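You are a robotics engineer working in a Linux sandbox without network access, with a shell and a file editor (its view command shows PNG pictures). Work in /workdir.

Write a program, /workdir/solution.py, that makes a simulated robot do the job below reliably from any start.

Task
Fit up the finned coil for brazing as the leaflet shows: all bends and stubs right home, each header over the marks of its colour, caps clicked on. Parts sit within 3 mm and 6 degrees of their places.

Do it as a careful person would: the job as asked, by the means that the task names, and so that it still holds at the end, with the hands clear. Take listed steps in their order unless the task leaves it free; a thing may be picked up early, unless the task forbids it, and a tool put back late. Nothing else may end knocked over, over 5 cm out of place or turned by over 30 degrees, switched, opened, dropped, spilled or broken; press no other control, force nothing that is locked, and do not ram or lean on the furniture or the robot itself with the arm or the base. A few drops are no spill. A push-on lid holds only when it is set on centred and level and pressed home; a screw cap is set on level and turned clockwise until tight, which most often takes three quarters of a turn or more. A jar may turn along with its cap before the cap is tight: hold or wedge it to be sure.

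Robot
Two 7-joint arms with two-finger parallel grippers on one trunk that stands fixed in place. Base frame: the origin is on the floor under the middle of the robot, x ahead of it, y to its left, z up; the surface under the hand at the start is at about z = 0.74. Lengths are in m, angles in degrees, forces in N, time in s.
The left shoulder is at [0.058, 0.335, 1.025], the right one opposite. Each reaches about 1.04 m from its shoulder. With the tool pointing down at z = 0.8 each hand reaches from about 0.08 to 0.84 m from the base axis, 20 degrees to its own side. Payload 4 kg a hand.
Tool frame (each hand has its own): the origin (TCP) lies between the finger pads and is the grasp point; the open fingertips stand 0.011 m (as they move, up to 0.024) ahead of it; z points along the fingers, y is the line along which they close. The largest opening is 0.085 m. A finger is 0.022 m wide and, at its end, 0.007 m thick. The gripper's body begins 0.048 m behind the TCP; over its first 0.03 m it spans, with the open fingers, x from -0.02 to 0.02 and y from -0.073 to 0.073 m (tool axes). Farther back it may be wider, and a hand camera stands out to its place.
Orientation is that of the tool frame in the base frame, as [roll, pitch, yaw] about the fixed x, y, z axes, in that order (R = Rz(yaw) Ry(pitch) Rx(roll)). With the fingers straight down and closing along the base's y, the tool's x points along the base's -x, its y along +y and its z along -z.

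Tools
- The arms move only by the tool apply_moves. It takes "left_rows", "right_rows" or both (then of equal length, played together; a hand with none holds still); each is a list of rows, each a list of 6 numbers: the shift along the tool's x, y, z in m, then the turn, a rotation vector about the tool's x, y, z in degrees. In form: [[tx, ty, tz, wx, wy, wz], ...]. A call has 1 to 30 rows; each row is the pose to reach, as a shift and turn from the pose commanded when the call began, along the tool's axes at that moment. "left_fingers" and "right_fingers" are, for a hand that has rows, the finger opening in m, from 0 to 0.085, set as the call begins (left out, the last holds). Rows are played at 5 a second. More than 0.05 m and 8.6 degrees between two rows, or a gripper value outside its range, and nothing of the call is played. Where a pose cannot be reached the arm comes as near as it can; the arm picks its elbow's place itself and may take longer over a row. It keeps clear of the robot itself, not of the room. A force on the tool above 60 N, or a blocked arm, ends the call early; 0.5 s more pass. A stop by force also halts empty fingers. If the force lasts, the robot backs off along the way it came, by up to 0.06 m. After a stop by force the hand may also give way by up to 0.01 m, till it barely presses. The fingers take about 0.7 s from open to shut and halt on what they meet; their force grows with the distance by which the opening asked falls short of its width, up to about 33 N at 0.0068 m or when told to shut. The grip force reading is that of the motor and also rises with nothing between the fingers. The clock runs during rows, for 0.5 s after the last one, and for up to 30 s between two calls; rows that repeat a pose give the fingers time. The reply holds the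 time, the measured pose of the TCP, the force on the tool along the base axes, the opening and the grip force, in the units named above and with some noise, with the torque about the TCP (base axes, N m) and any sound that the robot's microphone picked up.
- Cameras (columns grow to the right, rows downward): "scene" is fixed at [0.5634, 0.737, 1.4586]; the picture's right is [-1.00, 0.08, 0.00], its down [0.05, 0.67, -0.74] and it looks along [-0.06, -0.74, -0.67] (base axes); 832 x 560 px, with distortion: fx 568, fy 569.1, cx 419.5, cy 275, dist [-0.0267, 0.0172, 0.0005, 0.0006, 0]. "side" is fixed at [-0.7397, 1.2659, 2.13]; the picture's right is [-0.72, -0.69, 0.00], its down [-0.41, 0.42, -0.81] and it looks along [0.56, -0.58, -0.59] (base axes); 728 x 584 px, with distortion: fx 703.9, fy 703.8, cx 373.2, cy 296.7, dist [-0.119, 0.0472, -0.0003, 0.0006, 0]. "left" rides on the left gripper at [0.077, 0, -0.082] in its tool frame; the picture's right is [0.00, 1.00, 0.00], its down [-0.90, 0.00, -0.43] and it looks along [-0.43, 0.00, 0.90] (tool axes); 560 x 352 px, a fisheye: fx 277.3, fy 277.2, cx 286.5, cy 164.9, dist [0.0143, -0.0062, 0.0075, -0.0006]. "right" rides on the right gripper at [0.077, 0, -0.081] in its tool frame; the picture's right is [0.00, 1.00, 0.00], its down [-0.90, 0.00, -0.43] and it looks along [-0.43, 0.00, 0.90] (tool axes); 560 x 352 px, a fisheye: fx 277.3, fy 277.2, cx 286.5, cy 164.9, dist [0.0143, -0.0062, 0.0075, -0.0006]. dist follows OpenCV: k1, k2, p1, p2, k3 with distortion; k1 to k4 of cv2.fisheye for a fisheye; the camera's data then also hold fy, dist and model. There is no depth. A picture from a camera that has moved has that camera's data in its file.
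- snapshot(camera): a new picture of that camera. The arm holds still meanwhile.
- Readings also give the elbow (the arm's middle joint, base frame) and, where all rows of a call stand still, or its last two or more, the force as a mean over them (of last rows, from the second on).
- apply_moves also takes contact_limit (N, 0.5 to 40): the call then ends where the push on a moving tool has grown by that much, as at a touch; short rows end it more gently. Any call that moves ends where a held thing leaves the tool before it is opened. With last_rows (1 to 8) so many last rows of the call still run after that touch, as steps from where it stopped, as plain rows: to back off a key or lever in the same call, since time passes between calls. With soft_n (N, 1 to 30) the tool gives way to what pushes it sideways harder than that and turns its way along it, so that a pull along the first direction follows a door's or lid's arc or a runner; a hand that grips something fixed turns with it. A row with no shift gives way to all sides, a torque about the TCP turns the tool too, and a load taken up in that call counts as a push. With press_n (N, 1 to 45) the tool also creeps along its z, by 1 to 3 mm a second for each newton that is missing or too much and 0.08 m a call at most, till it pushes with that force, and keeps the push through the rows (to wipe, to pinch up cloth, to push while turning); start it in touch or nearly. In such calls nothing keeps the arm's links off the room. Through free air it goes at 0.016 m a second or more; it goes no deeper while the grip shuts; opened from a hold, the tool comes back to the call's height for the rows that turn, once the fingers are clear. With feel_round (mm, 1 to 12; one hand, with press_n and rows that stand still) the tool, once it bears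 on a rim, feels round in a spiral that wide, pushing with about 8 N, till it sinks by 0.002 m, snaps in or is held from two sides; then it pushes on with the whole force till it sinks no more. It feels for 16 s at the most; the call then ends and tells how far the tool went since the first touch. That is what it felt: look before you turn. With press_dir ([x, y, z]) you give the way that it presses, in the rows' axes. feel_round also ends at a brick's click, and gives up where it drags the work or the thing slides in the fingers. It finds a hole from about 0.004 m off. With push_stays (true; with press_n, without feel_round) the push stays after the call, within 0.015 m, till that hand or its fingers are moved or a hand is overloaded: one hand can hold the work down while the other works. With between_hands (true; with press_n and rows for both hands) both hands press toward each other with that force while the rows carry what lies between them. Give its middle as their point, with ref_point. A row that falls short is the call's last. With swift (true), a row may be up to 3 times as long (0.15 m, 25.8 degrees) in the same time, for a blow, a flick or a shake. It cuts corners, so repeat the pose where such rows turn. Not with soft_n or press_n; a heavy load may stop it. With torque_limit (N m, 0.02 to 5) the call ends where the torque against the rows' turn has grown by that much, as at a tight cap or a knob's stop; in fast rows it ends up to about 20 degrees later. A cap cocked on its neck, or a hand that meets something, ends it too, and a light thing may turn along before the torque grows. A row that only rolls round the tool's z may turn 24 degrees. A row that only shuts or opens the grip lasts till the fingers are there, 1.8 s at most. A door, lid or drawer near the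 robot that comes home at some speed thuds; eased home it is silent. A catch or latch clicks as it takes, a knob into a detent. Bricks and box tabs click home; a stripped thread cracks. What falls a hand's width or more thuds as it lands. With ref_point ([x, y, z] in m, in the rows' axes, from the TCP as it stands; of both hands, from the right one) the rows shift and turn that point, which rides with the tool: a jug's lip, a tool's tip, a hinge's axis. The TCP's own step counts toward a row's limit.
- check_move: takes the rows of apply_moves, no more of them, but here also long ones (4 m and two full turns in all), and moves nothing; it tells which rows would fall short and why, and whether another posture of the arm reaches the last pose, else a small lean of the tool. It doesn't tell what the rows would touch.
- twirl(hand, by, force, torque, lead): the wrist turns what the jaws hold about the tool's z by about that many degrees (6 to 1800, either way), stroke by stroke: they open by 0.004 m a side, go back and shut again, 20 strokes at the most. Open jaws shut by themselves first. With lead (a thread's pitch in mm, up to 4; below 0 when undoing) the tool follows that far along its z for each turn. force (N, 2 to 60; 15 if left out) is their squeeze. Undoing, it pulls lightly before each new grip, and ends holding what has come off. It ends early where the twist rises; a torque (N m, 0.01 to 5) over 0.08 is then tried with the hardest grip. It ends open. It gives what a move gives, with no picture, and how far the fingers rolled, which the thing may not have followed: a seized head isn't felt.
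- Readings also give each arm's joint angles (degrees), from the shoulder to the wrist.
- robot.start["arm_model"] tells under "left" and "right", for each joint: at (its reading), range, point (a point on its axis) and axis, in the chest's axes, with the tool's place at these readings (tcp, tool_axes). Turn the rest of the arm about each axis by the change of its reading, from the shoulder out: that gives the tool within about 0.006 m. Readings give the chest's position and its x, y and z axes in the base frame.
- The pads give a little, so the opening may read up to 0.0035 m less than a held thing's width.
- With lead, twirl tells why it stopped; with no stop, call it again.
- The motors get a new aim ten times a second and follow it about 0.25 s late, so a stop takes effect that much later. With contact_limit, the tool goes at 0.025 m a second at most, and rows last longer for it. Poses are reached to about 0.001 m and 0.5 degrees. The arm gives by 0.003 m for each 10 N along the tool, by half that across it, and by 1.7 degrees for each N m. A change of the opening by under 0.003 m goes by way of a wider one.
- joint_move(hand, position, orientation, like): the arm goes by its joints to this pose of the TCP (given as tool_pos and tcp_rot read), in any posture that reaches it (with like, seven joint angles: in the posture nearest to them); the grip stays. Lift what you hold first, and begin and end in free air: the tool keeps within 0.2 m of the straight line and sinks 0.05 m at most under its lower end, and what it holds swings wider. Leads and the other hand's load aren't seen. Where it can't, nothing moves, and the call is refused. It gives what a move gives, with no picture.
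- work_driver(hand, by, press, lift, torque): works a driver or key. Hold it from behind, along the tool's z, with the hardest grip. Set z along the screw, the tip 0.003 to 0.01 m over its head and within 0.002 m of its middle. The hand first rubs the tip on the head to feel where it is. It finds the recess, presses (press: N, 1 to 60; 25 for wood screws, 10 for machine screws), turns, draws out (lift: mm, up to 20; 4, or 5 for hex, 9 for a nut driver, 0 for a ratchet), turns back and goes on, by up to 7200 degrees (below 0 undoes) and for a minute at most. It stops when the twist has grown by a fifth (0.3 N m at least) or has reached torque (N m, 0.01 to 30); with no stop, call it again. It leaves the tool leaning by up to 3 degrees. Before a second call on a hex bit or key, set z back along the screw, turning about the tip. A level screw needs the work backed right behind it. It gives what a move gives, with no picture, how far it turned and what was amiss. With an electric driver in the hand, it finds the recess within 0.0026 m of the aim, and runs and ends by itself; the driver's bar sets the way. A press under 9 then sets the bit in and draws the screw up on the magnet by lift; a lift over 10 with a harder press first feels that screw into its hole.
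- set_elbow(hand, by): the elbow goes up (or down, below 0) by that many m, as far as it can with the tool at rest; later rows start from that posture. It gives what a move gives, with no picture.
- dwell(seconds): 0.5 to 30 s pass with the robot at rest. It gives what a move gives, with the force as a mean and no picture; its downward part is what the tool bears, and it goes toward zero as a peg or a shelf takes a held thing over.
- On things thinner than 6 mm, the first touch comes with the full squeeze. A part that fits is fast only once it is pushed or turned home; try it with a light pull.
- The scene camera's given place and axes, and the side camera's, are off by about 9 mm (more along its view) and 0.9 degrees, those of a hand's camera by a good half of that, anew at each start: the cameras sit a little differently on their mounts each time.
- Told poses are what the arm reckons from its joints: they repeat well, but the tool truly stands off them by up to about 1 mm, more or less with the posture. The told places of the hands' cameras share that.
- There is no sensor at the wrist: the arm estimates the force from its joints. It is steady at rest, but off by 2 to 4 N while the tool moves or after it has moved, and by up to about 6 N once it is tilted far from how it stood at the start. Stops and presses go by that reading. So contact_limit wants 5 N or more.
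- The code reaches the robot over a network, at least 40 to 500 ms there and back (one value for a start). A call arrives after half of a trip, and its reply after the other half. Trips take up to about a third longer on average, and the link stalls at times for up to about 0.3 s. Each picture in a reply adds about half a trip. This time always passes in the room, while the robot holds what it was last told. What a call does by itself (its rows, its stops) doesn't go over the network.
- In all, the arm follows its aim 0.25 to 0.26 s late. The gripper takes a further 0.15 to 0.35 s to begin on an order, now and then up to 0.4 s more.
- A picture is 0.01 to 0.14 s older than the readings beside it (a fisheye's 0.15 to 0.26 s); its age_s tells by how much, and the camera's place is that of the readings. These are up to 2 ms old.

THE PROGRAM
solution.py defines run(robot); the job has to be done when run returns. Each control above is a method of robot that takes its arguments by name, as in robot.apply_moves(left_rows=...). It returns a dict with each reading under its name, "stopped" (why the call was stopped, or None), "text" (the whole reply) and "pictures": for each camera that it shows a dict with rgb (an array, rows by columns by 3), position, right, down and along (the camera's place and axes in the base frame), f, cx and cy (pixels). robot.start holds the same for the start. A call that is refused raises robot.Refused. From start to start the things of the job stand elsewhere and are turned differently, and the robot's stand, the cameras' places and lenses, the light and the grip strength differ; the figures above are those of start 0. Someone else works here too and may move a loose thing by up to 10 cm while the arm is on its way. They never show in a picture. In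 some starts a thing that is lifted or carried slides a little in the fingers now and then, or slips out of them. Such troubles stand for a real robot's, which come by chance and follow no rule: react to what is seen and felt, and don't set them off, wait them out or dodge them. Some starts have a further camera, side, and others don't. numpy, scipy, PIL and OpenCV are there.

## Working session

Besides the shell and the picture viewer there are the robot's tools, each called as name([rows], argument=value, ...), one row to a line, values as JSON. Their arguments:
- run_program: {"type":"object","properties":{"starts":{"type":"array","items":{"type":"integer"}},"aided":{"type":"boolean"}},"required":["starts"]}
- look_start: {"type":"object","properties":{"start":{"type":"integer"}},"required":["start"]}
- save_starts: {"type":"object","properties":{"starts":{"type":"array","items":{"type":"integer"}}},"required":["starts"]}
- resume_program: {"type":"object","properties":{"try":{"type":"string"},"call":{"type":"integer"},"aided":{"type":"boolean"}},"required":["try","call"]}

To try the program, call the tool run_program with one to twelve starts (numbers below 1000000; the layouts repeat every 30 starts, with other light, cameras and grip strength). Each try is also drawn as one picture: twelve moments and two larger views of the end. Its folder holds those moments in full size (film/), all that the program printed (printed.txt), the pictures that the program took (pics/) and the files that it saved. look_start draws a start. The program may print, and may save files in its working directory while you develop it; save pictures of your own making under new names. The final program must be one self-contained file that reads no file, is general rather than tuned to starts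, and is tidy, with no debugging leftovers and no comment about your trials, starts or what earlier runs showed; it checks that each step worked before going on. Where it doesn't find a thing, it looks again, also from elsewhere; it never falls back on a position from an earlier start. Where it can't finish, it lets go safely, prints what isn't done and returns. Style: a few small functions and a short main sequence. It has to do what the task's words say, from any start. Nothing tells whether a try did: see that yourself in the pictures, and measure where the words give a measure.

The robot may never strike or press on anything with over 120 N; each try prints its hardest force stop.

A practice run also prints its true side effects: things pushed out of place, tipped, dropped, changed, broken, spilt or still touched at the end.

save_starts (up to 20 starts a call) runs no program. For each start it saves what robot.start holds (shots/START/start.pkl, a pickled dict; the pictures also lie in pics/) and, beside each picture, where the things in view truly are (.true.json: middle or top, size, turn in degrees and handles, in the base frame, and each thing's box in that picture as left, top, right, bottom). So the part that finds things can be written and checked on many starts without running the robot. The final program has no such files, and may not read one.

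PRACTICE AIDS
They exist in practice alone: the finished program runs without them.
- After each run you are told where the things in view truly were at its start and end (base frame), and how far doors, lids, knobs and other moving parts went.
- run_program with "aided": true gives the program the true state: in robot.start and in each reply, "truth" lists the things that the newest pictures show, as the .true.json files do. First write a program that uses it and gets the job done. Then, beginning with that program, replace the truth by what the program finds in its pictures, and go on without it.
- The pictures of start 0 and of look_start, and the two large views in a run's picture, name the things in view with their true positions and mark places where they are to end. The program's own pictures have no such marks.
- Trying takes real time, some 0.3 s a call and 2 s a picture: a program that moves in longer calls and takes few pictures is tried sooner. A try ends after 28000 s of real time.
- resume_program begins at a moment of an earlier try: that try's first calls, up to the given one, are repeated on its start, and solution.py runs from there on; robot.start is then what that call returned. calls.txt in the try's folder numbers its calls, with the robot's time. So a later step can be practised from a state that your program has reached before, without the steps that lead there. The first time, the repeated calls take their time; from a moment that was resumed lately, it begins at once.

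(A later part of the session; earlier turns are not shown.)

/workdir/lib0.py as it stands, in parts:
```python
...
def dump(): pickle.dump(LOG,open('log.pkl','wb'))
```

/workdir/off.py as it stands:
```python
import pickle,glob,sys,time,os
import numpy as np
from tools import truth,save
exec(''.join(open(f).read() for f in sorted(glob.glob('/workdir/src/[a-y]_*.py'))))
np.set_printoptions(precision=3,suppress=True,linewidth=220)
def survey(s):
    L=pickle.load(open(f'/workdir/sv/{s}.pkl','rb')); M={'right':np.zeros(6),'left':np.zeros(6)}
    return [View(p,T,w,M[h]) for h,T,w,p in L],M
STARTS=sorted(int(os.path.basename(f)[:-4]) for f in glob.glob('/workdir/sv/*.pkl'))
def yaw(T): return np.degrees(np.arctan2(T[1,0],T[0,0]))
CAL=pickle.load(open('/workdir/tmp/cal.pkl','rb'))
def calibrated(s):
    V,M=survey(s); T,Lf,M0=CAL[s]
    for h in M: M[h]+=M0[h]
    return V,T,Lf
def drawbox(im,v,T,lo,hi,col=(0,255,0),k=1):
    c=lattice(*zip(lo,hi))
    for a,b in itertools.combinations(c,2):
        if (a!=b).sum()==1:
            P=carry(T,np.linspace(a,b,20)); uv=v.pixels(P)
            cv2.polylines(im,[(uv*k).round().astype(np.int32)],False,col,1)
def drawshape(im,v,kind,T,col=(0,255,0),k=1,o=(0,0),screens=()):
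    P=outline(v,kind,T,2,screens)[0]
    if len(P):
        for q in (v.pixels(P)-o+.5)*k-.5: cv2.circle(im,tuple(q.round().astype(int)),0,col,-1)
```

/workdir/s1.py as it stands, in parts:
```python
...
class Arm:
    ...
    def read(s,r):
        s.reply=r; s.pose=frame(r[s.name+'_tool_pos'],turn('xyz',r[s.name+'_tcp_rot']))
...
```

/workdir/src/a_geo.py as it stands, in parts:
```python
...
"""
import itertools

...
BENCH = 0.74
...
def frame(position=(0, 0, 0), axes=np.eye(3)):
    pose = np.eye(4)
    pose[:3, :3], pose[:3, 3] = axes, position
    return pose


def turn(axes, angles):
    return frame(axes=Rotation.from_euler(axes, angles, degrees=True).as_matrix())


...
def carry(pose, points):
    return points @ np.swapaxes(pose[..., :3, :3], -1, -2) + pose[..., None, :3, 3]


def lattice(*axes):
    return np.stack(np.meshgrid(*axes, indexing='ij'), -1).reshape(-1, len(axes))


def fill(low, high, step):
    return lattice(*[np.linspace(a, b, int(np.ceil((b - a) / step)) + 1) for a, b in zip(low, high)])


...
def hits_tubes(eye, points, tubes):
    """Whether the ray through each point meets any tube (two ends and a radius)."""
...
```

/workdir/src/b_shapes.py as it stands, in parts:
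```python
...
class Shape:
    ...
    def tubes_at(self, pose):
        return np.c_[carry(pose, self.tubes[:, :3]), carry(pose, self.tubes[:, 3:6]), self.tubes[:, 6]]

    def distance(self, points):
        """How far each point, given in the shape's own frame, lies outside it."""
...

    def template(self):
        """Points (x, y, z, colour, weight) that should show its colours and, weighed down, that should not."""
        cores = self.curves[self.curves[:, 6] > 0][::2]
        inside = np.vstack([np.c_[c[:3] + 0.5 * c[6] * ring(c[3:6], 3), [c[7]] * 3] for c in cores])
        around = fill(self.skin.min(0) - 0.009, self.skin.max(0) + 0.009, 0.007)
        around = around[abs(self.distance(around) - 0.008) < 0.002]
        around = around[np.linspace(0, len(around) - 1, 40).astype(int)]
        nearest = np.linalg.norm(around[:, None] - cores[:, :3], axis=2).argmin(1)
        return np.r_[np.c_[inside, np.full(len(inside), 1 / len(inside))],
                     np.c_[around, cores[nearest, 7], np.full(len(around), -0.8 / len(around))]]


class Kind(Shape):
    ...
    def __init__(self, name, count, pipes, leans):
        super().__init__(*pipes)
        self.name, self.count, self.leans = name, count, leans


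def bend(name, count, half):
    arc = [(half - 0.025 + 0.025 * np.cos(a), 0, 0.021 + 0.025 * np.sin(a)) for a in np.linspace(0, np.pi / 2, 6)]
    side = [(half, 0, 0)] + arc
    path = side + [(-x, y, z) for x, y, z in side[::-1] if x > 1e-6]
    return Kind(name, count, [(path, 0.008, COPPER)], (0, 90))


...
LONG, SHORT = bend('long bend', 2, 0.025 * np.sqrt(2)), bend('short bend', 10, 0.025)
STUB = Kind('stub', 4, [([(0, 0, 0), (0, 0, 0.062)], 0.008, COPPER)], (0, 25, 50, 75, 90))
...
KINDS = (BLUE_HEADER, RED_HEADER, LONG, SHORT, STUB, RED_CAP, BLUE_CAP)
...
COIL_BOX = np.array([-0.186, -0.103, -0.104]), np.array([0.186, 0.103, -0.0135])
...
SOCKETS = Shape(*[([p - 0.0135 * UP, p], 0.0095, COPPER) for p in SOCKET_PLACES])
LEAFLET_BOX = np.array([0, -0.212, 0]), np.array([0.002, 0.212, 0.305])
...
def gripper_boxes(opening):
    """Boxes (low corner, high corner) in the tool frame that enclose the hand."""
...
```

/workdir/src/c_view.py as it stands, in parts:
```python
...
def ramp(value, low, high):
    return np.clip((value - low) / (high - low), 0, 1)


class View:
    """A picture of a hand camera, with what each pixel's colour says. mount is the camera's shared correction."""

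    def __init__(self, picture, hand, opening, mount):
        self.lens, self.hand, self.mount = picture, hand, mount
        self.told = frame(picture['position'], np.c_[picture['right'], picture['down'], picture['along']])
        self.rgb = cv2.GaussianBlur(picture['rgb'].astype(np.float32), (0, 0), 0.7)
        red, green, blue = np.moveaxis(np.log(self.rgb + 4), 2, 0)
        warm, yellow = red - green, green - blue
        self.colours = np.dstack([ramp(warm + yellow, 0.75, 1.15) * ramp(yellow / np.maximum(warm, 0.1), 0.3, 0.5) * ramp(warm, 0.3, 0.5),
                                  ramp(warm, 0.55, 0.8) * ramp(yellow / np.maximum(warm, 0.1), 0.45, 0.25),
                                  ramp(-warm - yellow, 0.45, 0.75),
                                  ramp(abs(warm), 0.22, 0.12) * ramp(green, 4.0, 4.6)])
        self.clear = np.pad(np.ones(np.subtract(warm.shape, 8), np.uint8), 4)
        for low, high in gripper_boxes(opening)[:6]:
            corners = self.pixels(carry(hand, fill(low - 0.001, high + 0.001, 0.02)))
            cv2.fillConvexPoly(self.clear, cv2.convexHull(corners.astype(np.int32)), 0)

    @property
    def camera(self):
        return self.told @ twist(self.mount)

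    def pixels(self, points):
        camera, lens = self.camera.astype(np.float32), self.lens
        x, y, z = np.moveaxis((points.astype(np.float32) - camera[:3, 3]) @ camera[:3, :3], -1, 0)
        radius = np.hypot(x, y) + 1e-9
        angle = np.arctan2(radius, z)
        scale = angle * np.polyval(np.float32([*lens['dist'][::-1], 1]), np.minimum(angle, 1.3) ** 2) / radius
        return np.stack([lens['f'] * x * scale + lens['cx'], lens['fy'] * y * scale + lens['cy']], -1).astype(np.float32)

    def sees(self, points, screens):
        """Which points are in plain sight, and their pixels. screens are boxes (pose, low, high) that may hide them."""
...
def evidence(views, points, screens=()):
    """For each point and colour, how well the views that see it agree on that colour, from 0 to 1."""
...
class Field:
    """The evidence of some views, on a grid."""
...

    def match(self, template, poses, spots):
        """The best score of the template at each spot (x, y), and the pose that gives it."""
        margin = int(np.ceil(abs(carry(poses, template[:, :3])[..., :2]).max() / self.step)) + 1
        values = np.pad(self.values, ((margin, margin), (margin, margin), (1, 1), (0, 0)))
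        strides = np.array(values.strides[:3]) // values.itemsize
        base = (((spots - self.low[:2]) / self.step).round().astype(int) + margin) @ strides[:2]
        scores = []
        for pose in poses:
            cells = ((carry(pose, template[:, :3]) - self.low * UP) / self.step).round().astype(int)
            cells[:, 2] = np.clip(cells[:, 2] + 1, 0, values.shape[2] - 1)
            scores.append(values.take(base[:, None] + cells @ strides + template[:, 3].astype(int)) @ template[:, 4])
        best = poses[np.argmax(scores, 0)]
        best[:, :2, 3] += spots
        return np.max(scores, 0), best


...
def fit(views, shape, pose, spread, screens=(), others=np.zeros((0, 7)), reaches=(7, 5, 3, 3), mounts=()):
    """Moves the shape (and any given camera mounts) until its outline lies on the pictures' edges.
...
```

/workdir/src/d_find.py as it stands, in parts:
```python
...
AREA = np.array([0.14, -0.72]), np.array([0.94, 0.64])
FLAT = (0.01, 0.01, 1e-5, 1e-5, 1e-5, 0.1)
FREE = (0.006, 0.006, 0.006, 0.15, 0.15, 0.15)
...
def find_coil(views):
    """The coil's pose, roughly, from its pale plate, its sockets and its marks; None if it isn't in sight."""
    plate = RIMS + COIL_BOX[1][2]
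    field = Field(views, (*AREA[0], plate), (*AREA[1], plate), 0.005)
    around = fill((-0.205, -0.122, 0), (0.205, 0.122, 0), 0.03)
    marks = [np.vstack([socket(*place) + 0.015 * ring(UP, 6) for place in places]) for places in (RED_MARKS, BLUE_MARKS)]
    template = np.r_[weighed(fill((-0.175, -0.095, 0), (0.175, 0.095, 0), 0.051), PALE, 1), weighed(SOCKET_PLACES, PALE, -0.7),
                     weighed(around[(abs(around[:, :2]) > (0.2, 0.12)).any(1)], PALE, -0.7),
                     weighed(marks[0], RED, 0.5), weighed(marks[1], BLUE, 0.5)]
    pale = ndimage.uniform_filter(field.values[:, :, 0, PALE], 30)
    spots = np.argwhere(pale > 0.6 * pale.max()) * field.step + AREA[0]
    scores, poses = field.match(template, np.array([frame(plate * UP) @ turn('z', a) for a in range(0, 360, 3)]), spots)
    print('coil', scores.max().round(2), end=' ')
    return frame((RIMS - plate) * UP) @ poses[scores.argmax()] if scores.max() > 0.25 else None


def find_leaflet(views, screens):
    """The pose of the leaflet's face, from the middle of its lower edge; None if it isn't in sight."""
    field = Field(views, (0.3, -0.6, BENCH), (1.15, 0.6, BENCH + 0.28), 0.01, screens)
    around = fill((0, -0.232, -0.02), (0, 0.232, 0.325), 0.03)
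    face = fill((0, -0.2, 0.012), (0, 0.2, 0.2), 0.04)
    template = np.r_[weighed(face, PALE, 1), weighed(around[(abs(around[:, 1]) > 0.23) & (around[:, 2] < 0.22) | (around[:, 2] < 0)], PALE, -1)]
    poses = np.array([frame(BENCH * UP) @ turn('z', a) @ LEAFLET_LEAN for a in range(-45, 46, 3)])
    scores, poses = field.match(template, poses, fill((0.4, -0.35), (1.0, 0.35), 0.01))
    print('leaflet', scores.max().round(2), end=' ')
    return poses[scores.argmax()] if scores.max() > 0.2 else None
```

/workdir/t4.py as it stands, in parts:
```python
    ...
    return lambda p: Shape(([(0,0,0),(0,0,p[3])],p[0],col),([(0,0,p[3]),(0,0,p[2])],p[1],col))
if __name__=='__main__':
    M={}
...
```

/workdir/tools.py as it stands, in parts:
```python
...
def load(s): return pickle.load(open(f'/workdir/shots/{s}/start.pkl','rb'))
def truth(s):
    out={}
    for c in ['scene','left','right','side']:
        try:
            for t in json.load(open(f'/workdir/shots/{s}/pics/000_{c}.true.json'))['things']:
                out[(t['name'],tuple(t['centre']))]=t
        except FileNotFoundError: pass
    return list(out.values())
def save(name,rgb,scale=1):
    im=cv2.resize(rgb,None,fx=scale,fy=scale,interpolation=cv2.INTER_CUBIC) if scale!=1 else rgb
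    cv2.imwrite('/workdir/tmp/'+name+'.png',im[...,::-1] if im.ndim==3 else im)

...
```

View /workdir/tmp/a.png

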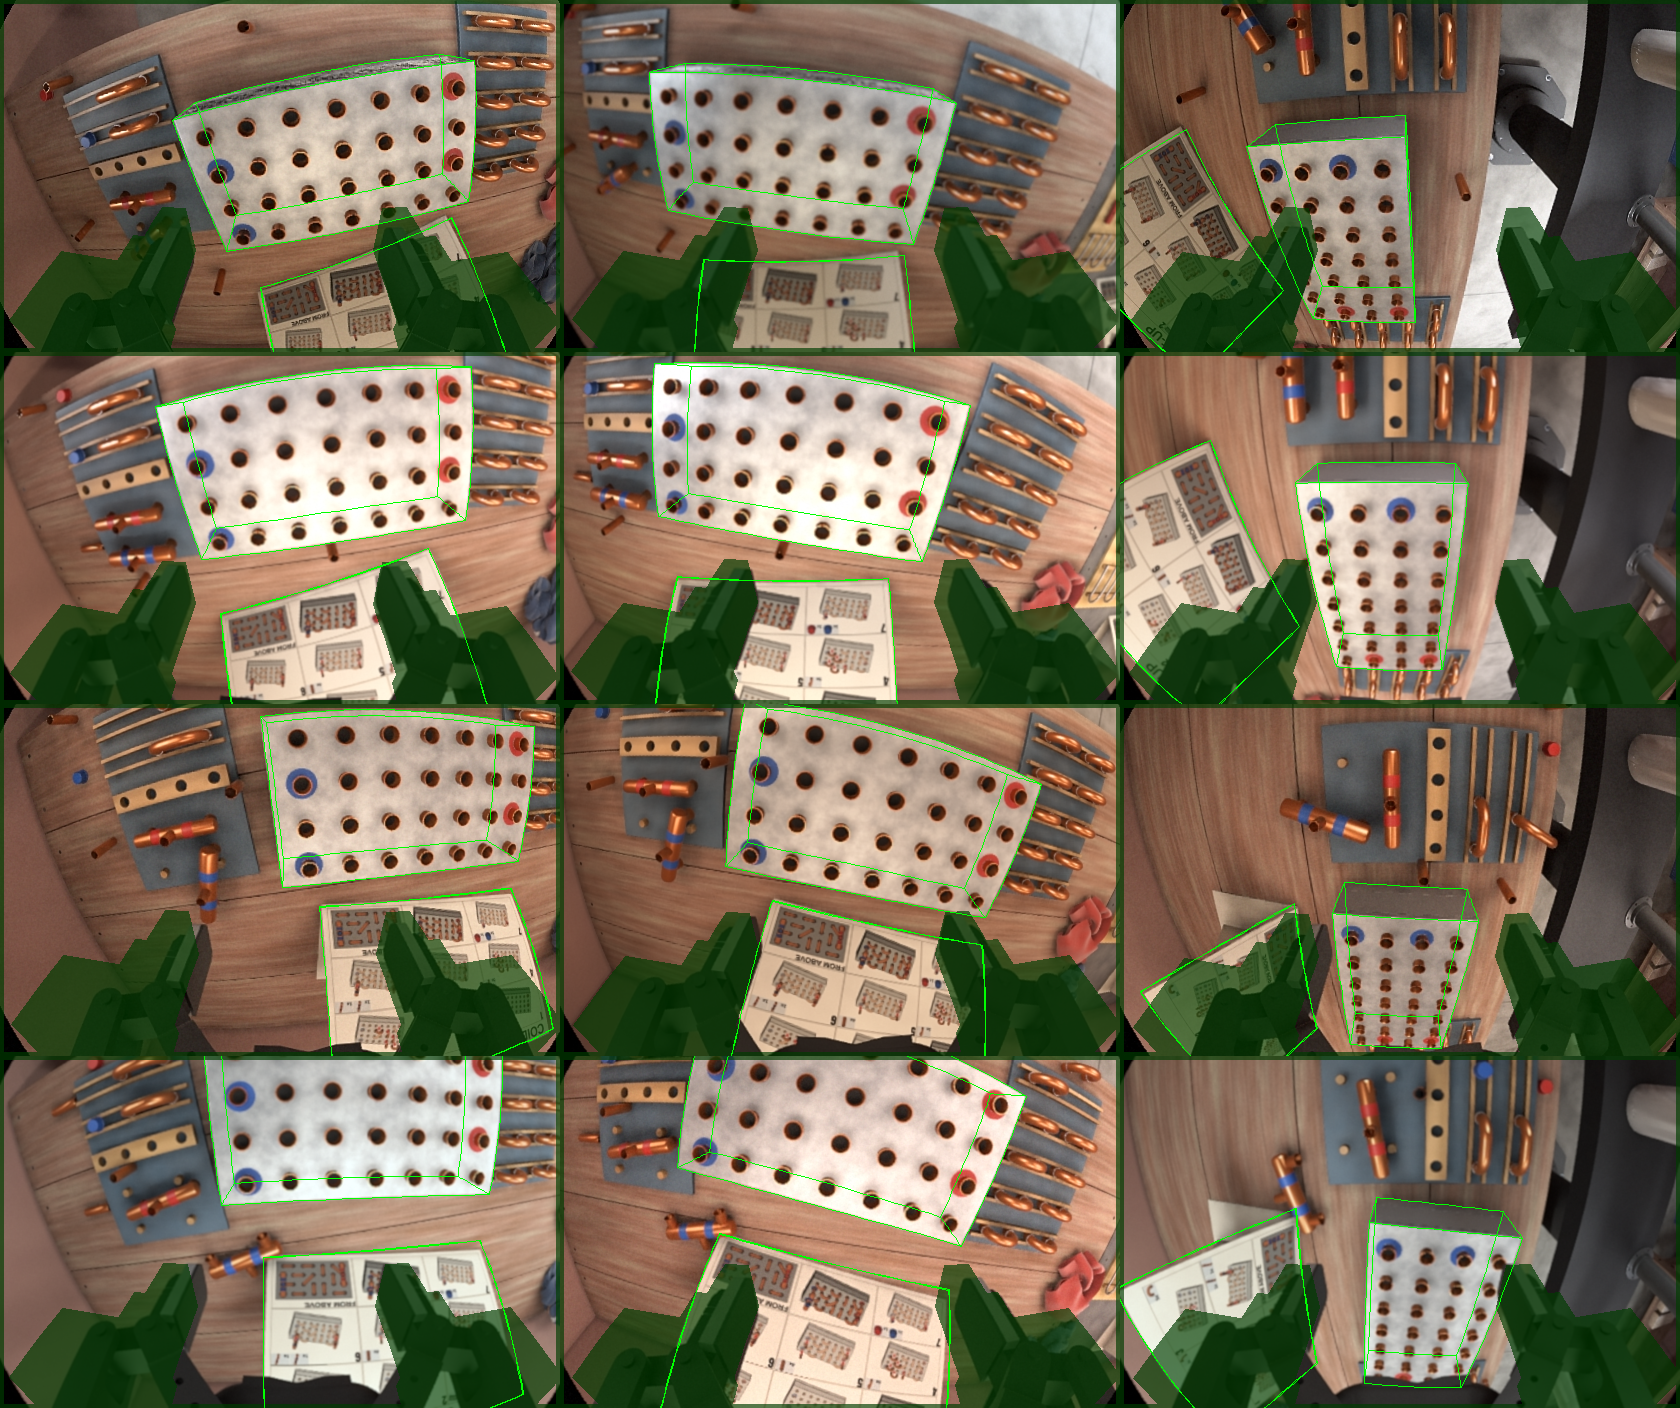

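```bash
cd /workdir && python3 - <<'EOF'
import re
s=open('src/c_view.py').read()
a=s.index('class View:'); b=s.index('    @property')
s=s[:a]+'''class View:
    """A picture of a hand camera, with what each pixel's colour says. mount and gain are that camera's corrections."""

    def __init__(self, picture, hand, opening, mount, gain):
        self.lens, self.hand, self.opening, self.mount, self.gain = picture, hand, opening, mount, gain
        self.told = frame(picture['position'], np.c_[picture['right'], picture['down'], picture['along']])
        self.develop()

    def develop(self):
        self.rgb = cv2.GaussianBlur((self.lens['rgb'] * self.gain).astype(np.float32), (0, 0), 0.7)
        red, green, blue = np.moveaxis(np.log(self.rgb + 4), 2, 0)
        warm, yellow = red - green, green - blue
        hue = yellow / np.maximum(warm, 0.1)
        self.colours = np.dstack([ramp(warm + yellow, 0.65, 1.05) * ramp(hue, 0.3, 0.5) * ramp(warm, 0.25, 0.45),
                                  ramp(warm, 0.5, 0.75) * ramp(hue, 0.45, 0.25),
                                  ramp(-warm - yellow, 0.5, 0.8),
                                  ramp(abs(warm), 0.22, 0.12) * ramp(green, 4.0, 4.6)])
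        self.clear = np.pad(np.ones(np.subtract(warm.shape, 8), np.uint8), 4)
        for low, high in gripper_boxes(self.opening)[:7]:
            corners = self.pixels(carry(self.hand, fill(np.maximum(low, (-1, -1, -0.06)) - 0.001, high + 0.001, 0.02)))
            cv2.fillConvexPoly(self.clear, cv2.convexHull(corners.astype(np.int32)), 0)

'''+s[b:]
open('src/c_view.py','w').write(s)
s=open('src/b_shapes.py').read()
s=s.replace('''        self.name, self.count, self.leans = name, count, leans
''','''        self.name, self.count, self.leans = name, count, leans
        cores = self.curves[self.curves[:, 6] > 0, :3]
        self.heart = cores[np.linalg.norm(cores - cores.mean(0), axis=1).argmin()]

    def resting(self, lean, yaw, floor):
        """The pose in which it rests on a floor, with its heart over the origin."""
        pose = turn('xz', (lean, yaw)) @ frame(-self.heart)
        return frame((floor - carry(pose, self.skin)[:, 2].min()) * UP) @ pose
''')
open('src/b_shapes.py','w').write(s)
s=open('src/d_find.py').read()
s=s.replace("    print('coil', scores.max().round(2), end=' ')\n","").replace("    print('leaflet', scores.max().round(2), end=' ')\n","")
s+='''

def calibrate(views, coil):
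    """Corrects the cameras' mounts on the grid of sockets and their colours on the plate. Returns the coil's pose."""
    mounts = list({id(view.mount): view.mount for view in views}.values())
    near = [view for view in views if np.linalg.norm(view.camera[:2, 3] - coil[:2, 3]) < 0.4]
    coil = fit(near, SOCKETS, coil, FLAT, reaches=(8, 8, 6, 4, 3, 3), mounts=mounts)[0]
    plate = carry(coil, fill((-0.125, -0.05, COIL_BOX[1][2]), (0.125, 0.05, COIL_BOX[1][2]), 0.0501))
    for mount in mounts:
        own = [view for view in views if view.mount is mount]
        white = np.median(np.vstack([view.rgb[view.sees(plate, ())[1]] for view in own]), axis=0)
        own[0].gain *= np.clip(white[1] / white, 0.85, 1.15)
    for view in views:
        view.develop()
    return coil


def likeness(views, kind, pose, screens):
    template = kind.template()
    return evidence(views, carry(pose, template[:, :3]), screens)[np.arange(len(template)), template[:, 3].astype(int)] @ template[:, 4]


def find_parts(views, wanted, screens, area=AREA):
    """Yields (kind, pose) for up to wanted[kind] parts that rest on the bench, a tray or its rails."""
    field = Field(views, (*area[0], BENCH + 0.004), (*area[1], BENCH + 0.08), 0.004, screens)
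    cells = lattice(*map(range, field.values.shape[:3])) * field.step + field.low
    values = field.values.reshape(-1, 4)
    for kind, count in wanted.items():
        poses = np.array([kind.resting(lean, yaw, floor) for lean in kind.leans for floor in BENCH + np.array([0, 0.009, 0.021])
                          for yaw in range(0, 360 if lean else 180, 12)])
        colour = int(kind.curves[0, 7])
        spots = np.argwhere(field.values[..., colour].max(2) > 0.3) * field.step + field.low[:2]
        template = kind.template()
        scores, poses = field.match(template, poses, spots)
        for _ in range(count + 2):
            best = scores.argmax()
            near = [view for view in views if np.linalg.norm(view.camera[:2, 3] - spots[best]) < 0.45]
            pose, hits, length = fit(near, kind, poses[best], FREE, screens)
            yield kind, pose, scores[best], likeness(views, kind, pose, screens), hits.sum() / max(length.sum(), 1), (length > 10).sum()
            close = np.flatnonzero(np.linalg.norm(cells - carry(pose, kind.heart), axis=1) < 0.09)
            if _ < count:
                values[close[kind.distance(carry(np.linalg.inv(pose), cells[close])) < 0.005]] = 0
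            again = np.linalg.norm(spots - spots[best], axis=1) < 0.12
            scores[again], poses[again] = field.match(template, POSES[kind], spots[again]) if False else (scores[again], poses[again])
            scores[np.linalg.norm(spots - spots[best], axis=1) < (0.015 if kind is STUB else 0.03)] = -1
'''
open('src/d_find.py','w').write(s)
s=open('off.py').read()
s=s.replace("M={'right':np.zeros(6),'left':np.zeros(6)}","M={h:(np.zeros(6),np.ones(3)) for h in ('right','left')}").replace("View(p,T,w,M[h])","View(p,T,w,*M[h])")
a=s.index('CAL='); b=s.index('def drawbox')
s=s[:a]+'''def calibrated(s):
    V,M=survey(s); f=f'/workdir/tmp/cal{s}.pkl'
    if not os.path.exists(f):
        T=calibrate(V,find_coil(V)); Lf=find_leaflet(V,[(T,*COIL_BOX)]); pickle.dump((T,Lf,M),open(f,'wb'))
        return V,T,Lf
    T,Lf,M0=pickle.load(open(f,'rb'))
    for h in M: M[h][0][:]=M0[h][0]; M[h][1][:]=M0[h][1]
    for v in V: v.develop()
    return V,T,Lf
def tilt(T): return np.degrees(np.arccos(np.clip(T[2,2],-1,1)))
'''+s[b:]
open('off.py','w').write(s)
EOF
cat > c4.py <<'EOF'
from off import *
ims=[]
for s in map(int,sys.argv[1:]):
    V,T,Lf=calibrated(s); sc=[(T,*COIL_BOX),(Lf,*LEAFLET_BOX)]
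    t0=time.time()
    F=Field(V,(*AREA[0],BENCH+.004),(*AREA[1],BENCH+.08),.004,sc); print(time.time()-t0)
    m=F.values.max(2); im=np.dstack([m[...,0]+m[...,1],m[...,0]*.8,m[...,2]])[::-1,::-1]
    ims.append((np.clip(im,0,1)*255).astype(np.uint8))
save('a',np.vstack([np.hstack(ims[i:i+2]) for i in range(0,len(ims),2)]),2)
EOF
python3 c4.py 0 3 8 12 29 6
```

```text
4.452406883239746
4.221090316772461
3.9177722930908203
4.044769048690796
3.964050769805908
4.188560247421265
```

View /workdir/tmp/a.png

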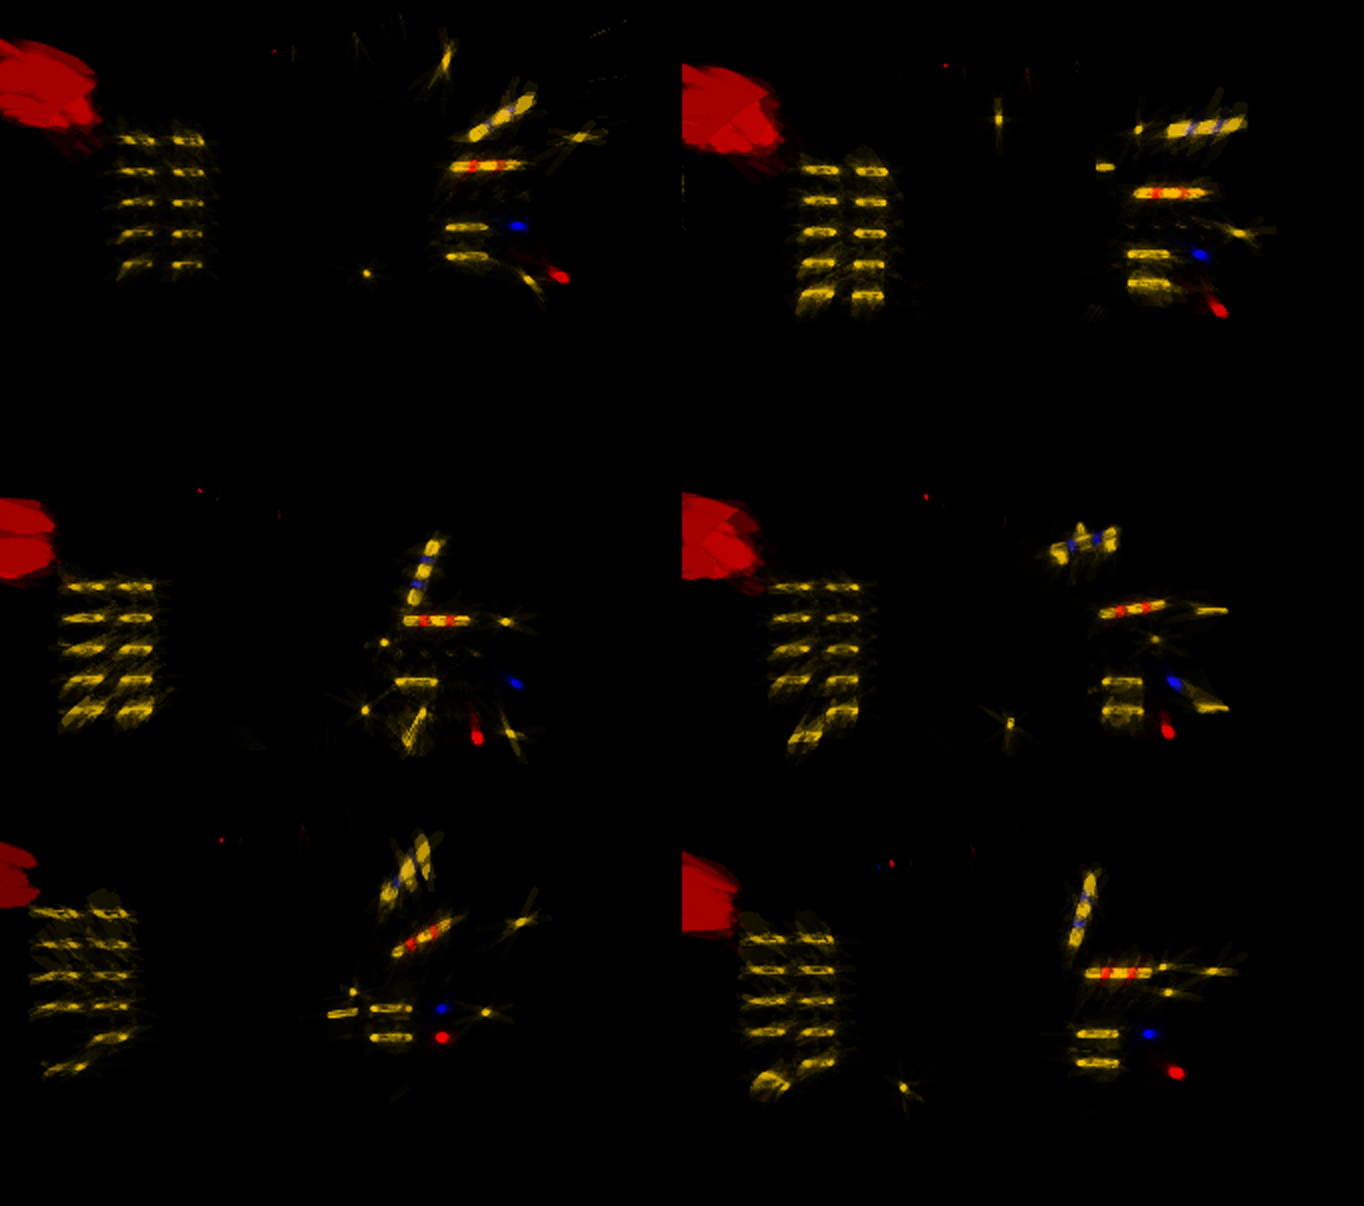

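```bash
cd /workdir && python3 - <<'EOF'
s=open('src/d_find.py').read()
a=s.index('def find_parts')
s=s[:a]+'''def find_parts(views, wanted, screens, area=AREA, DEBUG=None):
    """Yields (kind, pose) for up to wanted[kind] parts that rest on the bench, a tray or its rails."""
    field = Field(views, (*area[0], BENCH + 0.004), (*area[1], BENCH + 0.08), 0.004, screens)
    for kind, count in wanted.items():
        rests = np.array([kind.resting(lean, yaw, BENCH + floor) for lean in kind.leans for floor in (0, 0.009, 0.021)
                          for yaw in range(0, 360 if lean else 180, 12)])
        spots = np.argwhere(field.values[..., int(kind.curves[0, 7])].max(2) > 0.3) * field.step + field.low[:2]
        scores, poses = field.match(kind.template, rests, spots)
        while count and len(spots) and scores.max() > 0.1:
            spot = spots[scores.argmax()]
            near = [view for view in views if np.linalg.norm(view.camera[:2, 3] - spot) < 0.45]
            pose, hits, length = fit(near, kind, poses[scores.argmax()], FREE, screens)
            DEBUG.append((kind, pose, scores.max(), likeness(views, kind, pose, screens), hits.sum() / max(length.sum(), 1), (length > 10).sum()))
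            count -= 1
            field.erase(kind, pose)
            again = np.linalg.norm(spots - spot, axis=1) < 0.1
            scores[again], poses[again] = field.match(kind.template, rests, spots[again])
            yield kind, pose
        if len(spots):
            spot = spots[scores.argmax()]
            near = [view for view in views if np.linalg.norm(view.camera[:2, 3] - spot) < 0.45]
            pose, hits, length = fit(near, kind, poses[scores.argmax()], FREE, screens)
            DEBUG.append((None, pose, scores.max(), likeness(views, kind, pose, screens), hits.sum() / max(length.sum(), 1), (length > 10).sum()))
'''
s=s.replace("    template = kind.template()\n    return evidence","    template = kind.template\n    return evidence")
open('src/d_find.py','w').write(s)
s=open('src/b_shapes.py').read()
s=s.replace("    def template(self):","    @functools.cached_property\n    def template(self):")
open('src/b_shapes.py','w').write(s)
s=open('src/a_geo.py').read()
s=s.replace("import itertools","import functools\nimport itertools")
open('src/a_geo.py','w').write(s)
s=open('src/c_view.py').read()
s=s.replace('''    def match(self''','''    def erase(self, shape, pose):
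        """Takes out the evidence that a shape at this pose explains."""
        skin = (carry(pose, shape.skin) - self.low) / self.step
        low, high = np.maximum(skin.min(0).astype(int) - 2, 0), np.minimum(skin.max(0).astype(int) + 4, self.values.shape[:3])
        cells = lattice(*map(np.arange, low, high))
        self.values[tuple(cells[shape.distance(carry(np.linalg.inv(pose), cells * self.step + self.low)) < 0.005].T)] = 0

    def match(self''')
open('src/c_view.py','w').write(s)
EOF
cat > c5.py <<'EOF'
from off import *
from multiprocessing import Pool
def one(s):
    V,T,Lf=calibrated(s); sc=[(T,*COIL_BOX),(Lf,*LEAFLET_BOX)]
    t0=time.time(); D=[]
    list(find_parts(V,{k:k.count for k in KINDS},sc,DEBUG=D)); tr=truth(s)
    o=f'{s} {time.time()-t0:.0f}s'; err=[]; sh=[]
    for k,P,a,b,c,n in D:
        if k is None: o+=f' [{a:.2f} {b:.2f} {c:.2f}]\n   '; continue
        mid=carry(P,(k.skin.min(0)+k.skin.max(0))/2)[0]
        cand=[t for t in tr if t['name'].startswith(k.name)]
        e=min([mid-t['centre'] for t in cand],key=np.linalg.norm) if cand else None
        if e is not None and np.linalg.norm(e)>.02 and k is STUB: e=None
        if k is SHORT and tilt(P)<4 and np.linalg.norm(e)<.002: sh.append((a,b,c,tilt(P))); continue
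        if sh and k is not SHORT: pass
        o+=f' {k.name[:1]+k.name.split()[-1][:2]}({a:.2f} {b:.2f} {c:.2f} n{n} t{tilt(P):.0f} '+(f'e{np.linalg.norm(e)*1e3:.1f})' if e is not None else f'z{P[2,3]:.3f})')
    pickle.dump([(k.name,P) for k,P,*_ in D if k],open(f'tmp/parts{s}.pkl','wb'))
    return o.replace('\n   ','')+f' short ok {len(sh)} min {np.min(sh,0)[:3].round(2)} tilt {np.max(sh,0)[3]:.1f}'
if __name__=='__main__':
    for o in Pool(2).imap(one,list(map(int,sys.argv[1:])) or STARTS): print(o)
EOF
OMP_NUM_THREADS=1 python3 c5.py
```

```text
0 6s bhe(0.40 0.36 0.67 n7 t6 z0.744) [0.33 0.42 0.63] rhe(0.42 0.43 0.90 n9 t0 z0.749) [0.21 0.18 0.20] lbe(0.34 0.38 0.68 n12 t1 e1.3) lbe(0.33 0.38 0.65 n12 t1 e1.1) [0.25 0.27 0.31] sbe(0.35 0.32 0.35 n6 t2 e529.9) sbe(0.31 0.28 0.38 n3 t3 e757.5) sbe(0.26 0.28 0.46 n5 t5 e698.6) sbe(0.23 0.28 0.58 n9 t6 e1.9) sbe(0.20 0.21 0.34 n12 t14 e9.1) [0.20 0.22 0.59] sst(0.56 0.60 0.90 n13 t0 e2.2) sst(0.33 0.55 0.79 n2 t15 e2.7) sst(0.31 0.26 0.33 n2 t48 z0.764) sst(0.29 0.25 0.43 n12 t23 z0.735) [0.29 0.52 0.41] rca(0.80 0.65 0.84 n5 t3 z0.740) [0.58 0.48 0.45] bca(0.68 0.48 0.60 n7 t88 z0.765) [0.27 0.54 0.65] short ok 5 min [0.21 0.25 0.6 ] tilt 3.1
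1 6s bhe(0.35 0.37 0.72 n12 t0 z0.751) [0.27 0.38 0.51] rhe(0.35 0.40 0.82 n12 t0 z0.751) [0.18 0.15 0.35] lbe(0.33 0.40 0.65 n12 t0 e1.5) lbe(0.33 0.39 0.60 n13 t1 e1.1) [0.28 0.27 0.45] sbe(0.29 0.29 0.63 n7 t5 e1.4) sbe(0.25 0.32 0.77 n8 t8 e1.2) [0.18 0.09 0.30] sst(0.69 0.75 0.89 n7 t2 z0.740) sst(0.54 0.71 0.87 n10 t1 e1.4) sst(0.37 0.28 0.69 n8 t92 e2.0) sst(0.34 0.30 0.72 n8 t86 e2.0) [0.12 0.07 0.24] rca(0.88 0.73 0.84 n8 t18 z0.746) [0.54 0.35 0.40] bca(0.78 0.65 0.81 n12 t1 z0.762) [0.49 0.65 0.55] short ok 8 min [0.29 0.32 0.64] tilt 2.5
2 5s bhe(0.28 0.30 0.69 n9 t1 z0.750) [0.25 0.31 0.63] rhe(0.32 0.32 0.88 n10 t0 z0.750) [0.18 0.18 0.22] lbe(0.30 0.33 0.64 n10 t3 e0.9) lbe(0.26 0.29 0.63 n12 t4 e1.2) [0.24 0.24 0.31] sbe(0.30 0.30 0.41 n5 t5 e740.4) sbe(0.29 0.33 0.63 n10 t3 e2.0) sbe(0.25 0.28 0.48 n6 t3 e657.1) sbe(0.22 0.15 0.22 n7 t2 e14.8) [0.22 0.30 0.61] sst(0.60 0.65 0.83 n10 t2 e1.0) sst(0.32 0.31 0.40 n11 t27 z0.738) sst(0.30 0.25 0.47 n6 t18 z0.730) sst(0.28 0.37 0.56 n3 t26 e11.2) [0.26 0.27 0.27] rca(0.78 0.69 0.68 n5 t91 z0.748) [0.59 0.46 0.39] bca(0.75 0.65 0.66 n7 t87 z0.768) [0.39 0.65 0.68] short ok 6 min [0.22 0.27 0.63] tilt 2.0
3 6s bhe(0.42 0.37 0.68 n7 t1 z0.739) [0.36 0.47 0.65] rhe(0.42 0.46 0.92 n10 t1 z0.749) [0.25 0.22 0.39] lbe(0.49 0.52 0.67 n12 t2 e2.1) lbe(0.46 0.53 0.68 n10 t1 e2.3) [0.35 0.36 0.37] sbe(0.49 0.44 0.63 n9 t5 e2.4) [0.33 0.31 0.40] sst(0.74 0.80 0.94 n7 t1 e2.1) sst(0.71 0.74 0.95 n5 t1 e1.8) sst(0.69 0.77 0.92 n7 t1 z0.739) sst(0.64 0.60 0.86 n5 t29 e2.1) [0.28 0.25 0.28] rca(0.80 0.68 0.88 n5 t3 z0.741) [0.59 0.41 0.50] bca(0.76 0.65 0.67 n7 t84 z0.766) [0.36 0.66 0.57] short ok 9 min [0.45 0.44 0.67] tilt 3.0
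4 5s bhe(0.29 0.32 0.71 n8 t0 z0.750) [0.26 0.35 0.60] rhe(0.33 0.37 0.91 n9 t1 z0.750) [0.19 0.17 0.21] lbe(0.31 0.38 0.68 n12 t1 e0.6) lbe(0.29 0.28 0.34 n6 t6 e149.8) [0.27 0.37 0.68] sbe(0.28 0.36 0.39 n5 t12 e725.2) sbe(0.28 0.23 0.56 n12 t28 e560.9) [0.21 0.26 0.38] sst(0.72 0.82 0.89 n13 t0 e1.0) sst(0.67 0.70 0.86 n5 t2 z0.739) sst(0.36 0.36 0.39 n9 t19 z0.745) sst(0.34 0.36 0.46 n8 t18 z0.743) [0.32 0.33 0.41] rca(0.85 0.75 0.97 n5 t3 z0.742) [0.58 0.47 0.48] bca(0.69 0.63 0.70 n7 t91 z0.768) [0.37 0.59 0.60] short ok 8 min [0.22 0.31 0.64] tilt 2.6
5 6s bhe(0.40 0.36 0.71 n9 t5 z0.746) [0.35 0.45 0.64] rhe(0.43 0.46 0.89 n10 t0 z0.750) [0.20 0.20 0.19] lbe(0.40 0.48 0.69 n10 t1 e1.4) lbe(0.39 0.46 0.66 n12 t3 e1.1) [0.27 0.23 0.43] sbe(0.37 0.38 0.63 n8 t6 e2.3) [0.25 0.29 0.22] sst(0.71 0.74 0.91 n12 t1 e1.6) sst(0.70 0.73 0.84 n5 t1 e2.1) sst(0.70 0.74 0.82 n10 t1 z0.738) sst(0.66 0.72 0.93 n7 t1 e1.5) [0.19 0.24 0.69] rca(0.84 0.74 0.92 n5 t1 z0.742) [0.63 0.74 0.91] bca(0.80 0.76 0.63 n7 t88 z0.767) [0.45 0.74 0.67] short ok 9 min [0.31 0.35 0.63] tilt 3.3
6 6s bhe(0.36 0.47 0.62 n11 t1 z0.746) [0.35 0.32 0.66] rhe(0.36 0.28 0.48 n10 t6 z0.746) [0.22 0.22 0.23] lbe(0.43 0.50 0.62 n12 t1 e1.0) lbe(0.42 0.50 0.66 n12 t2 e0.4) [0.26 0.25 0.32] sbe(0.34 0.31 0.43 n6 t2 e764.8) sbe(0.33 0.37 0.76 n5 t10 e1.2) sbe(0.27 0.29 0.38 n9 t5 e666.1) [0.25 0.31 0.67] sst(0.74 0.71 0.75 n9 t2 e0.8) sst(0.64 0.76 0.89 n10 t0 e0.7) sst(0.38 0.76 0.90 n5 t3 z0.738) sst(0.33 0.22 0.53 n3 t21 z0.731) [0.30 0.25 0.55] rca(0.89 0.77 0.84 n10 t16 z0.744) [0.53 0.36 0.30] bca(0.85 0.84 0.63 n12 t91 z0.767) [0.28 0.82 0.60] short ok 7 min [0.26 0.3  0.58] tilt 3.6
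7 7s bhe(0.30 0.30 0.63 n9 t1 z0.748) [0.28 0.35 0.49] rhe(0.33 0.39 0.69 n10 t0 z0.749) [0.22 0.17 0.39] lbe(0.35 0.37 0.63 n12 t3 e1.4) lbe(0.32 0.35 0.53 n12 t6 e1.3) [0.31 0.28 0.41] sbe(0.38 0.42 0.72 n6 t2 e2.2) [0.32 0.29 0.35] sst(0.63 0.71 0.85 n7 t2 z0.741) sst(0.60 0.70 0.86 n5 t1 e2.6) sst(0.54 0.62 0.80 n9 t2 e2.5) sst(0.53 0.41 0.87 n5 t84 e1.7) [0.34 0.40 0.87] rca(0.84 0.72 0.95 n6 t1 z0.741) [0.55 0.73 0.96] bca(0.65 0.49 0.60 n10 t95 z0.768) [0.33 0.47 0.57] short ok 9 min [0.33 0.34 0.65] tilt 2.2
8 7s bhe(0.38 0.38 0.70 n12 t5 z0.746) [0.35 0.43 0.61] rhe(0.41 0.45 0.88 n12 t0 z0.750) [0.22 0.19 0.38] lbe(0.41 0.46 0.71 n11 t6 e1.3) lbe(0.41 0.48 0.70 n13 t1 e1.7) [0.34 0.35 0.39] sbe(0.37 0.36 0.62 n5 t3 e2.0) [0.27 0.30 0.36] sst(0.71 0.79 0.92 n11 t0 e1.8) sst(0.68 0.75 0.92 n6 t2 e1.1) sst(0.68 0.80 0.91 n8 t1 z0.739) sst(0.67 0.69 0.82 n12 t0 e1.7) [0.20 0.23 0.34] rca(0.85 0.82 0.82 n5 t87 z0.748) [0.59 0.39 0.42] bca(0.69 0.63 0.69 n6 t88 z0.747) [0.31 0.63 0.95] short ok 9 min [0.36 0.36 0.64] tilt 2.7
9 6s bhe(0.36 0.35 0.68 n10 t0 z0.740) [0.26 0.33 0.57] rhe(0.33 0.37 0.89 n12 t0 z0.750) [0.25 0.22 0.20] lbe(0.37 0.38 0.61 n9 t3 e1.4) lbe(0.34 0.38 0.64 n12 t2 e0.8) [0.27 0.26 0.35] sbe(0.31 0.44 0.51 n9 t8 e406.2) [0.21 0.27 0.43] sst(0.60 0.67 0.83 n7 t1 z0.739) sst(0.50 0.57 0.80 n8 t2 e2.3) sst(0.35 0.29 0.46 n4 t21 z0.752) sst(0.20 0.12 0.29 n11 t83 z0.751) [0.20 0.10 0.49] rca(0.84 0.78 0.94 n6 t90 z0.750) [0.60 0.39 0.36] bca(0.80 0.78 0.67 n8 t81 z0.766) [0.34 0.78 0.70] short ok 9 min [0.28 0.23 0.61] tilt 3.5
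10 6s bhe(0.41 0.39 0.70 n9 t1 z0.740) [0.37 0.40 0.53] rhe(0.44 0.45 0.81 n14 t2 z0.750) [0.21 0.19 0.26] lbe(0.43 0.43 0.80 n10 t8 e1.3) lbe(0.38 0.45 0.66 n12 t2 e1.1) [0.25 0.27 0.26] sbe(0.33 0.33 0.32 n7 t6 e763.1) sbe(0.31 0.32 0.34 n6 t4 e770.4) sbe(0.25 0.26 0.60 n5 t7 e4.3) sbe(0.25 0.31 0.62 n9 t6 e3.1) sbe(0.25 0.27 0.62 n5 t4 e2.2) [0.24 0.30 0.68] sst(0.76 0.84 0.90 n11 t0 e1.7) sst(0.60 0.78 0.85 n11 t2 e1.2) sst(0.35 0.20 0.36 n6 t47 z0.759) sst(0.32 0.77 0.92 n5 t3 e1.3) [0.31 0.29 0.41] rca(0.83 0.84 0.70 n8 t84 z0.768) [0.64 0.83 0.69] bca(0.87 0.87 0.65 n10 t91 z0.768) [0.43 0.87 0.65] short ok 5 min [0.25 0.3  0.65] tilt 2.3
11 6s bhe(0.35 0.32 0.72 n13 t6 z0.746) [0.28 0.37 0.55] rhe(0.36 0.41 0.88 n12 t0 z0.750) [0.21 0.25 0.27] lbe(0.40 0.42 0.68 n13 t2 e0.9) lbe(0.36 0.44 0.73 n12 t2 e1.3) [0.23 0.18 0.40] sbe(0.29 0.28 0.35 n8 t2 e724.4) sbe(0.22 0.20 0.41 n5 t10 e49.1) [0.20 0.33 0.39] sst(0.70 0.78 0.90 n13 t0 z0.739) sst(0.67 0.76 0.93 n9 t1 e1.7) sst(0.60 0.79 0.89 n10 t0 e1.7) sst(0.34 0.32 0.42 n8 t16 z0.736) [0.30 0.32 0.26] rca(0.87 0.84 0.69 n8 t88 z0.749) [0.53 0.34 0.41] bca(0.82 0.80 0.66 n12 t90 z0.768) [0.40 0.80 0.68] short ok 8 min [0.26 0.27 0.64] tilt 3.0
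12 6s bhe(0.38 0.41 0.58 n12 t2 z0.746) [0.31 0.31 0.67] rhe(0.30 0.28 0.42 n13 t98 z0.758) [0.17 0.18 0.27] lbe(0.35 0.40 0.63 n9 t2 e1.5) lbe(0.30 0.36 0.60 n11 t6 e2.2) [0.26 0.27 0.42] [0.23 0.16 0.23] sst(0.52 0.49 0.83 n5 t93 z0.748) sst(0.49 0.57 0.71 n8 t3 e2.2) sst(0.48 0.46 0.85 n6 t85 e2.2) sst(0.36 0.41 0.79 n12 t2 e1.6) [0.20 0.23 0.29] rca(0.83 0.80 0.69 n6 t83 z0.749) [0.56 0.70 0.85] bca(0.82 0.79 0.69 n8 t97 z0.768) [0.46 0.79 0.67] short ok 10 min [0.23 0.25 0.61] tilt 3.5
29 6s bhe(0.32 0.30 0.62 n6 t1 z0.740) [0.29 0.32 0.54] rhe(0.34 0.33 0.75 n11 t2 z0.750) [0.21 0.19 0.21] lbe(0.37 0.41 0.61 n14 t0 e1.8) lbe(0.35 0.37 0.61 n15 t2 e1.7) [0.24 0.18 0.41] sbe(0.28 0.28 0.42 n3 t5 e838.9) sbe(0.23 0.19 0.29 n13 t88 e465.5) sbe(0.20 0.20 0.80 n2 t2 e2.1) sbe(0.18 0.19 0.20 n5 t82 e623.8) sbe(0.18 0.26 0.45 n12 t4 e772.2) [0.17 0.21 0.68] sst(0.50 0.54 0.48 n13 t3 e16.2) sst(0.29 0.33 0.43 n3 t28 z0.763) sst(0.29 0.22 0.40 n5 t16 z0.741) sst(0.28 0.16 0.48 n3 t8 z0.741) [0.27 0.23 0.42] rca(0.87 0.84 0.57 n12 t78 z0.768) [0.58 0.84 0.57] bca(0.66 0.62 0.75 n12 t9 z0.762) [0.39 0.60 0.57] short ok 5 min [0.18 0.2  0.64] tilt 3.6
```

```bash
cd /workdir && cat >> off.py <<'EOF'
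def true_parts(s):
    out=[]
    for t in truth(s)[1:]:
        k=[k for k in KINDS if t['name'].startswith(k.name)]
        if k and t['tilt']==0:
            k=k[0]; out.append((k,frame(t['centre'])@turn('z',t['yaw'])@frame((0,0,-(0.031 if k is STUB else 0.027)))))
    return out
EOF
cat > c6.py <<'EOF'
from off import *
P={'bend':[],'stub':[],'near':[],'wood':[]}
for s in STARTS:
    V,T,Lf=calibrated(s); sc=[(T,*COIL_BOX),(Lf,*LEAFLET_BOX)]; TP=true_parts(s)
    allt=np.vstack([k.tubes_at(p) for k,p in TP]); fat=allt+[0,0,0,0,0,0,.004]
    for v in V:
        eye=v.camera[:3,3]
        for k,p in TP:
            if np.linalg.norm(p[:2,3]-eye[:2])>.45: continue
            X=carry(p,k.template[k.template[:,4]>0,:3]); ok,px=v.sees(X,sc); P['stub' if k is STUB else 'bend'].append(v.rgb[px])
            if k is SHORT:
                X=p[:3,3]+np.random.uniform(-1,1,(60,3))*[.03,.045,0]; X=X[~hits_tubes(eye,X,fat)]; ok,px=v.sees(X,sc); P['near'].append(v.rgb[px])
        X=fill((.45,-.45,.74),(.85,.45,.74),.02); X=X[~hits_tubes(eye,X,fat)]; ok,px=v.sees(X,sc); P['wood'].append(v.rgb[px])
P={k:np.vstack(v) for k,v in P.items()}
pickle.dump(P,open('tmp/px.pkl','wb'))
rows=[]
for k,c in P.items():
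    L=np.log(c+4); w=L[:,0]-L[:,1]; y=L[:,1]-L[:,2]
    ims=[]
    for a,b,ra,rb in ((w,y,(-.3,1.2),(-.3,1.2)),(w+y,L[:,0],(-.5,2.),(3,5.7)),(y-w,L[:,0],(-.5,.5),(3,5.7))):
        H=np.histogram2d(b,a,bins=150,range=(rb,ra))[0]; H=np.log1p(H); im=cv2.resize((H/H.max()*255).astype(np.uint8),None,fx=2,fy=2)[::-1].copy()
        for t in np.arange(-1,6,.5):
            x=int((t-ra[0])/(ra[1]-ra[0])*300); cv2.line(im,(x,0),(x,300),90); cv2.putText(im,str(t),(x,295),0,.35,255)
            x=300-int((t-rb[0])/(rb[1]-rb[0])*300); cv2.line(im,(0,x),(300,x),90); cv2.putText(im,str(t),(0,x),0,.35,255)
        cv2.putText(im,k,(100,15),0,.5,255); ims.append(im)
    rows.append(np.vstack(ims))
save('a',np.hstack(rows))
EOF
python3 c6.py
```

```text
(no output)
```

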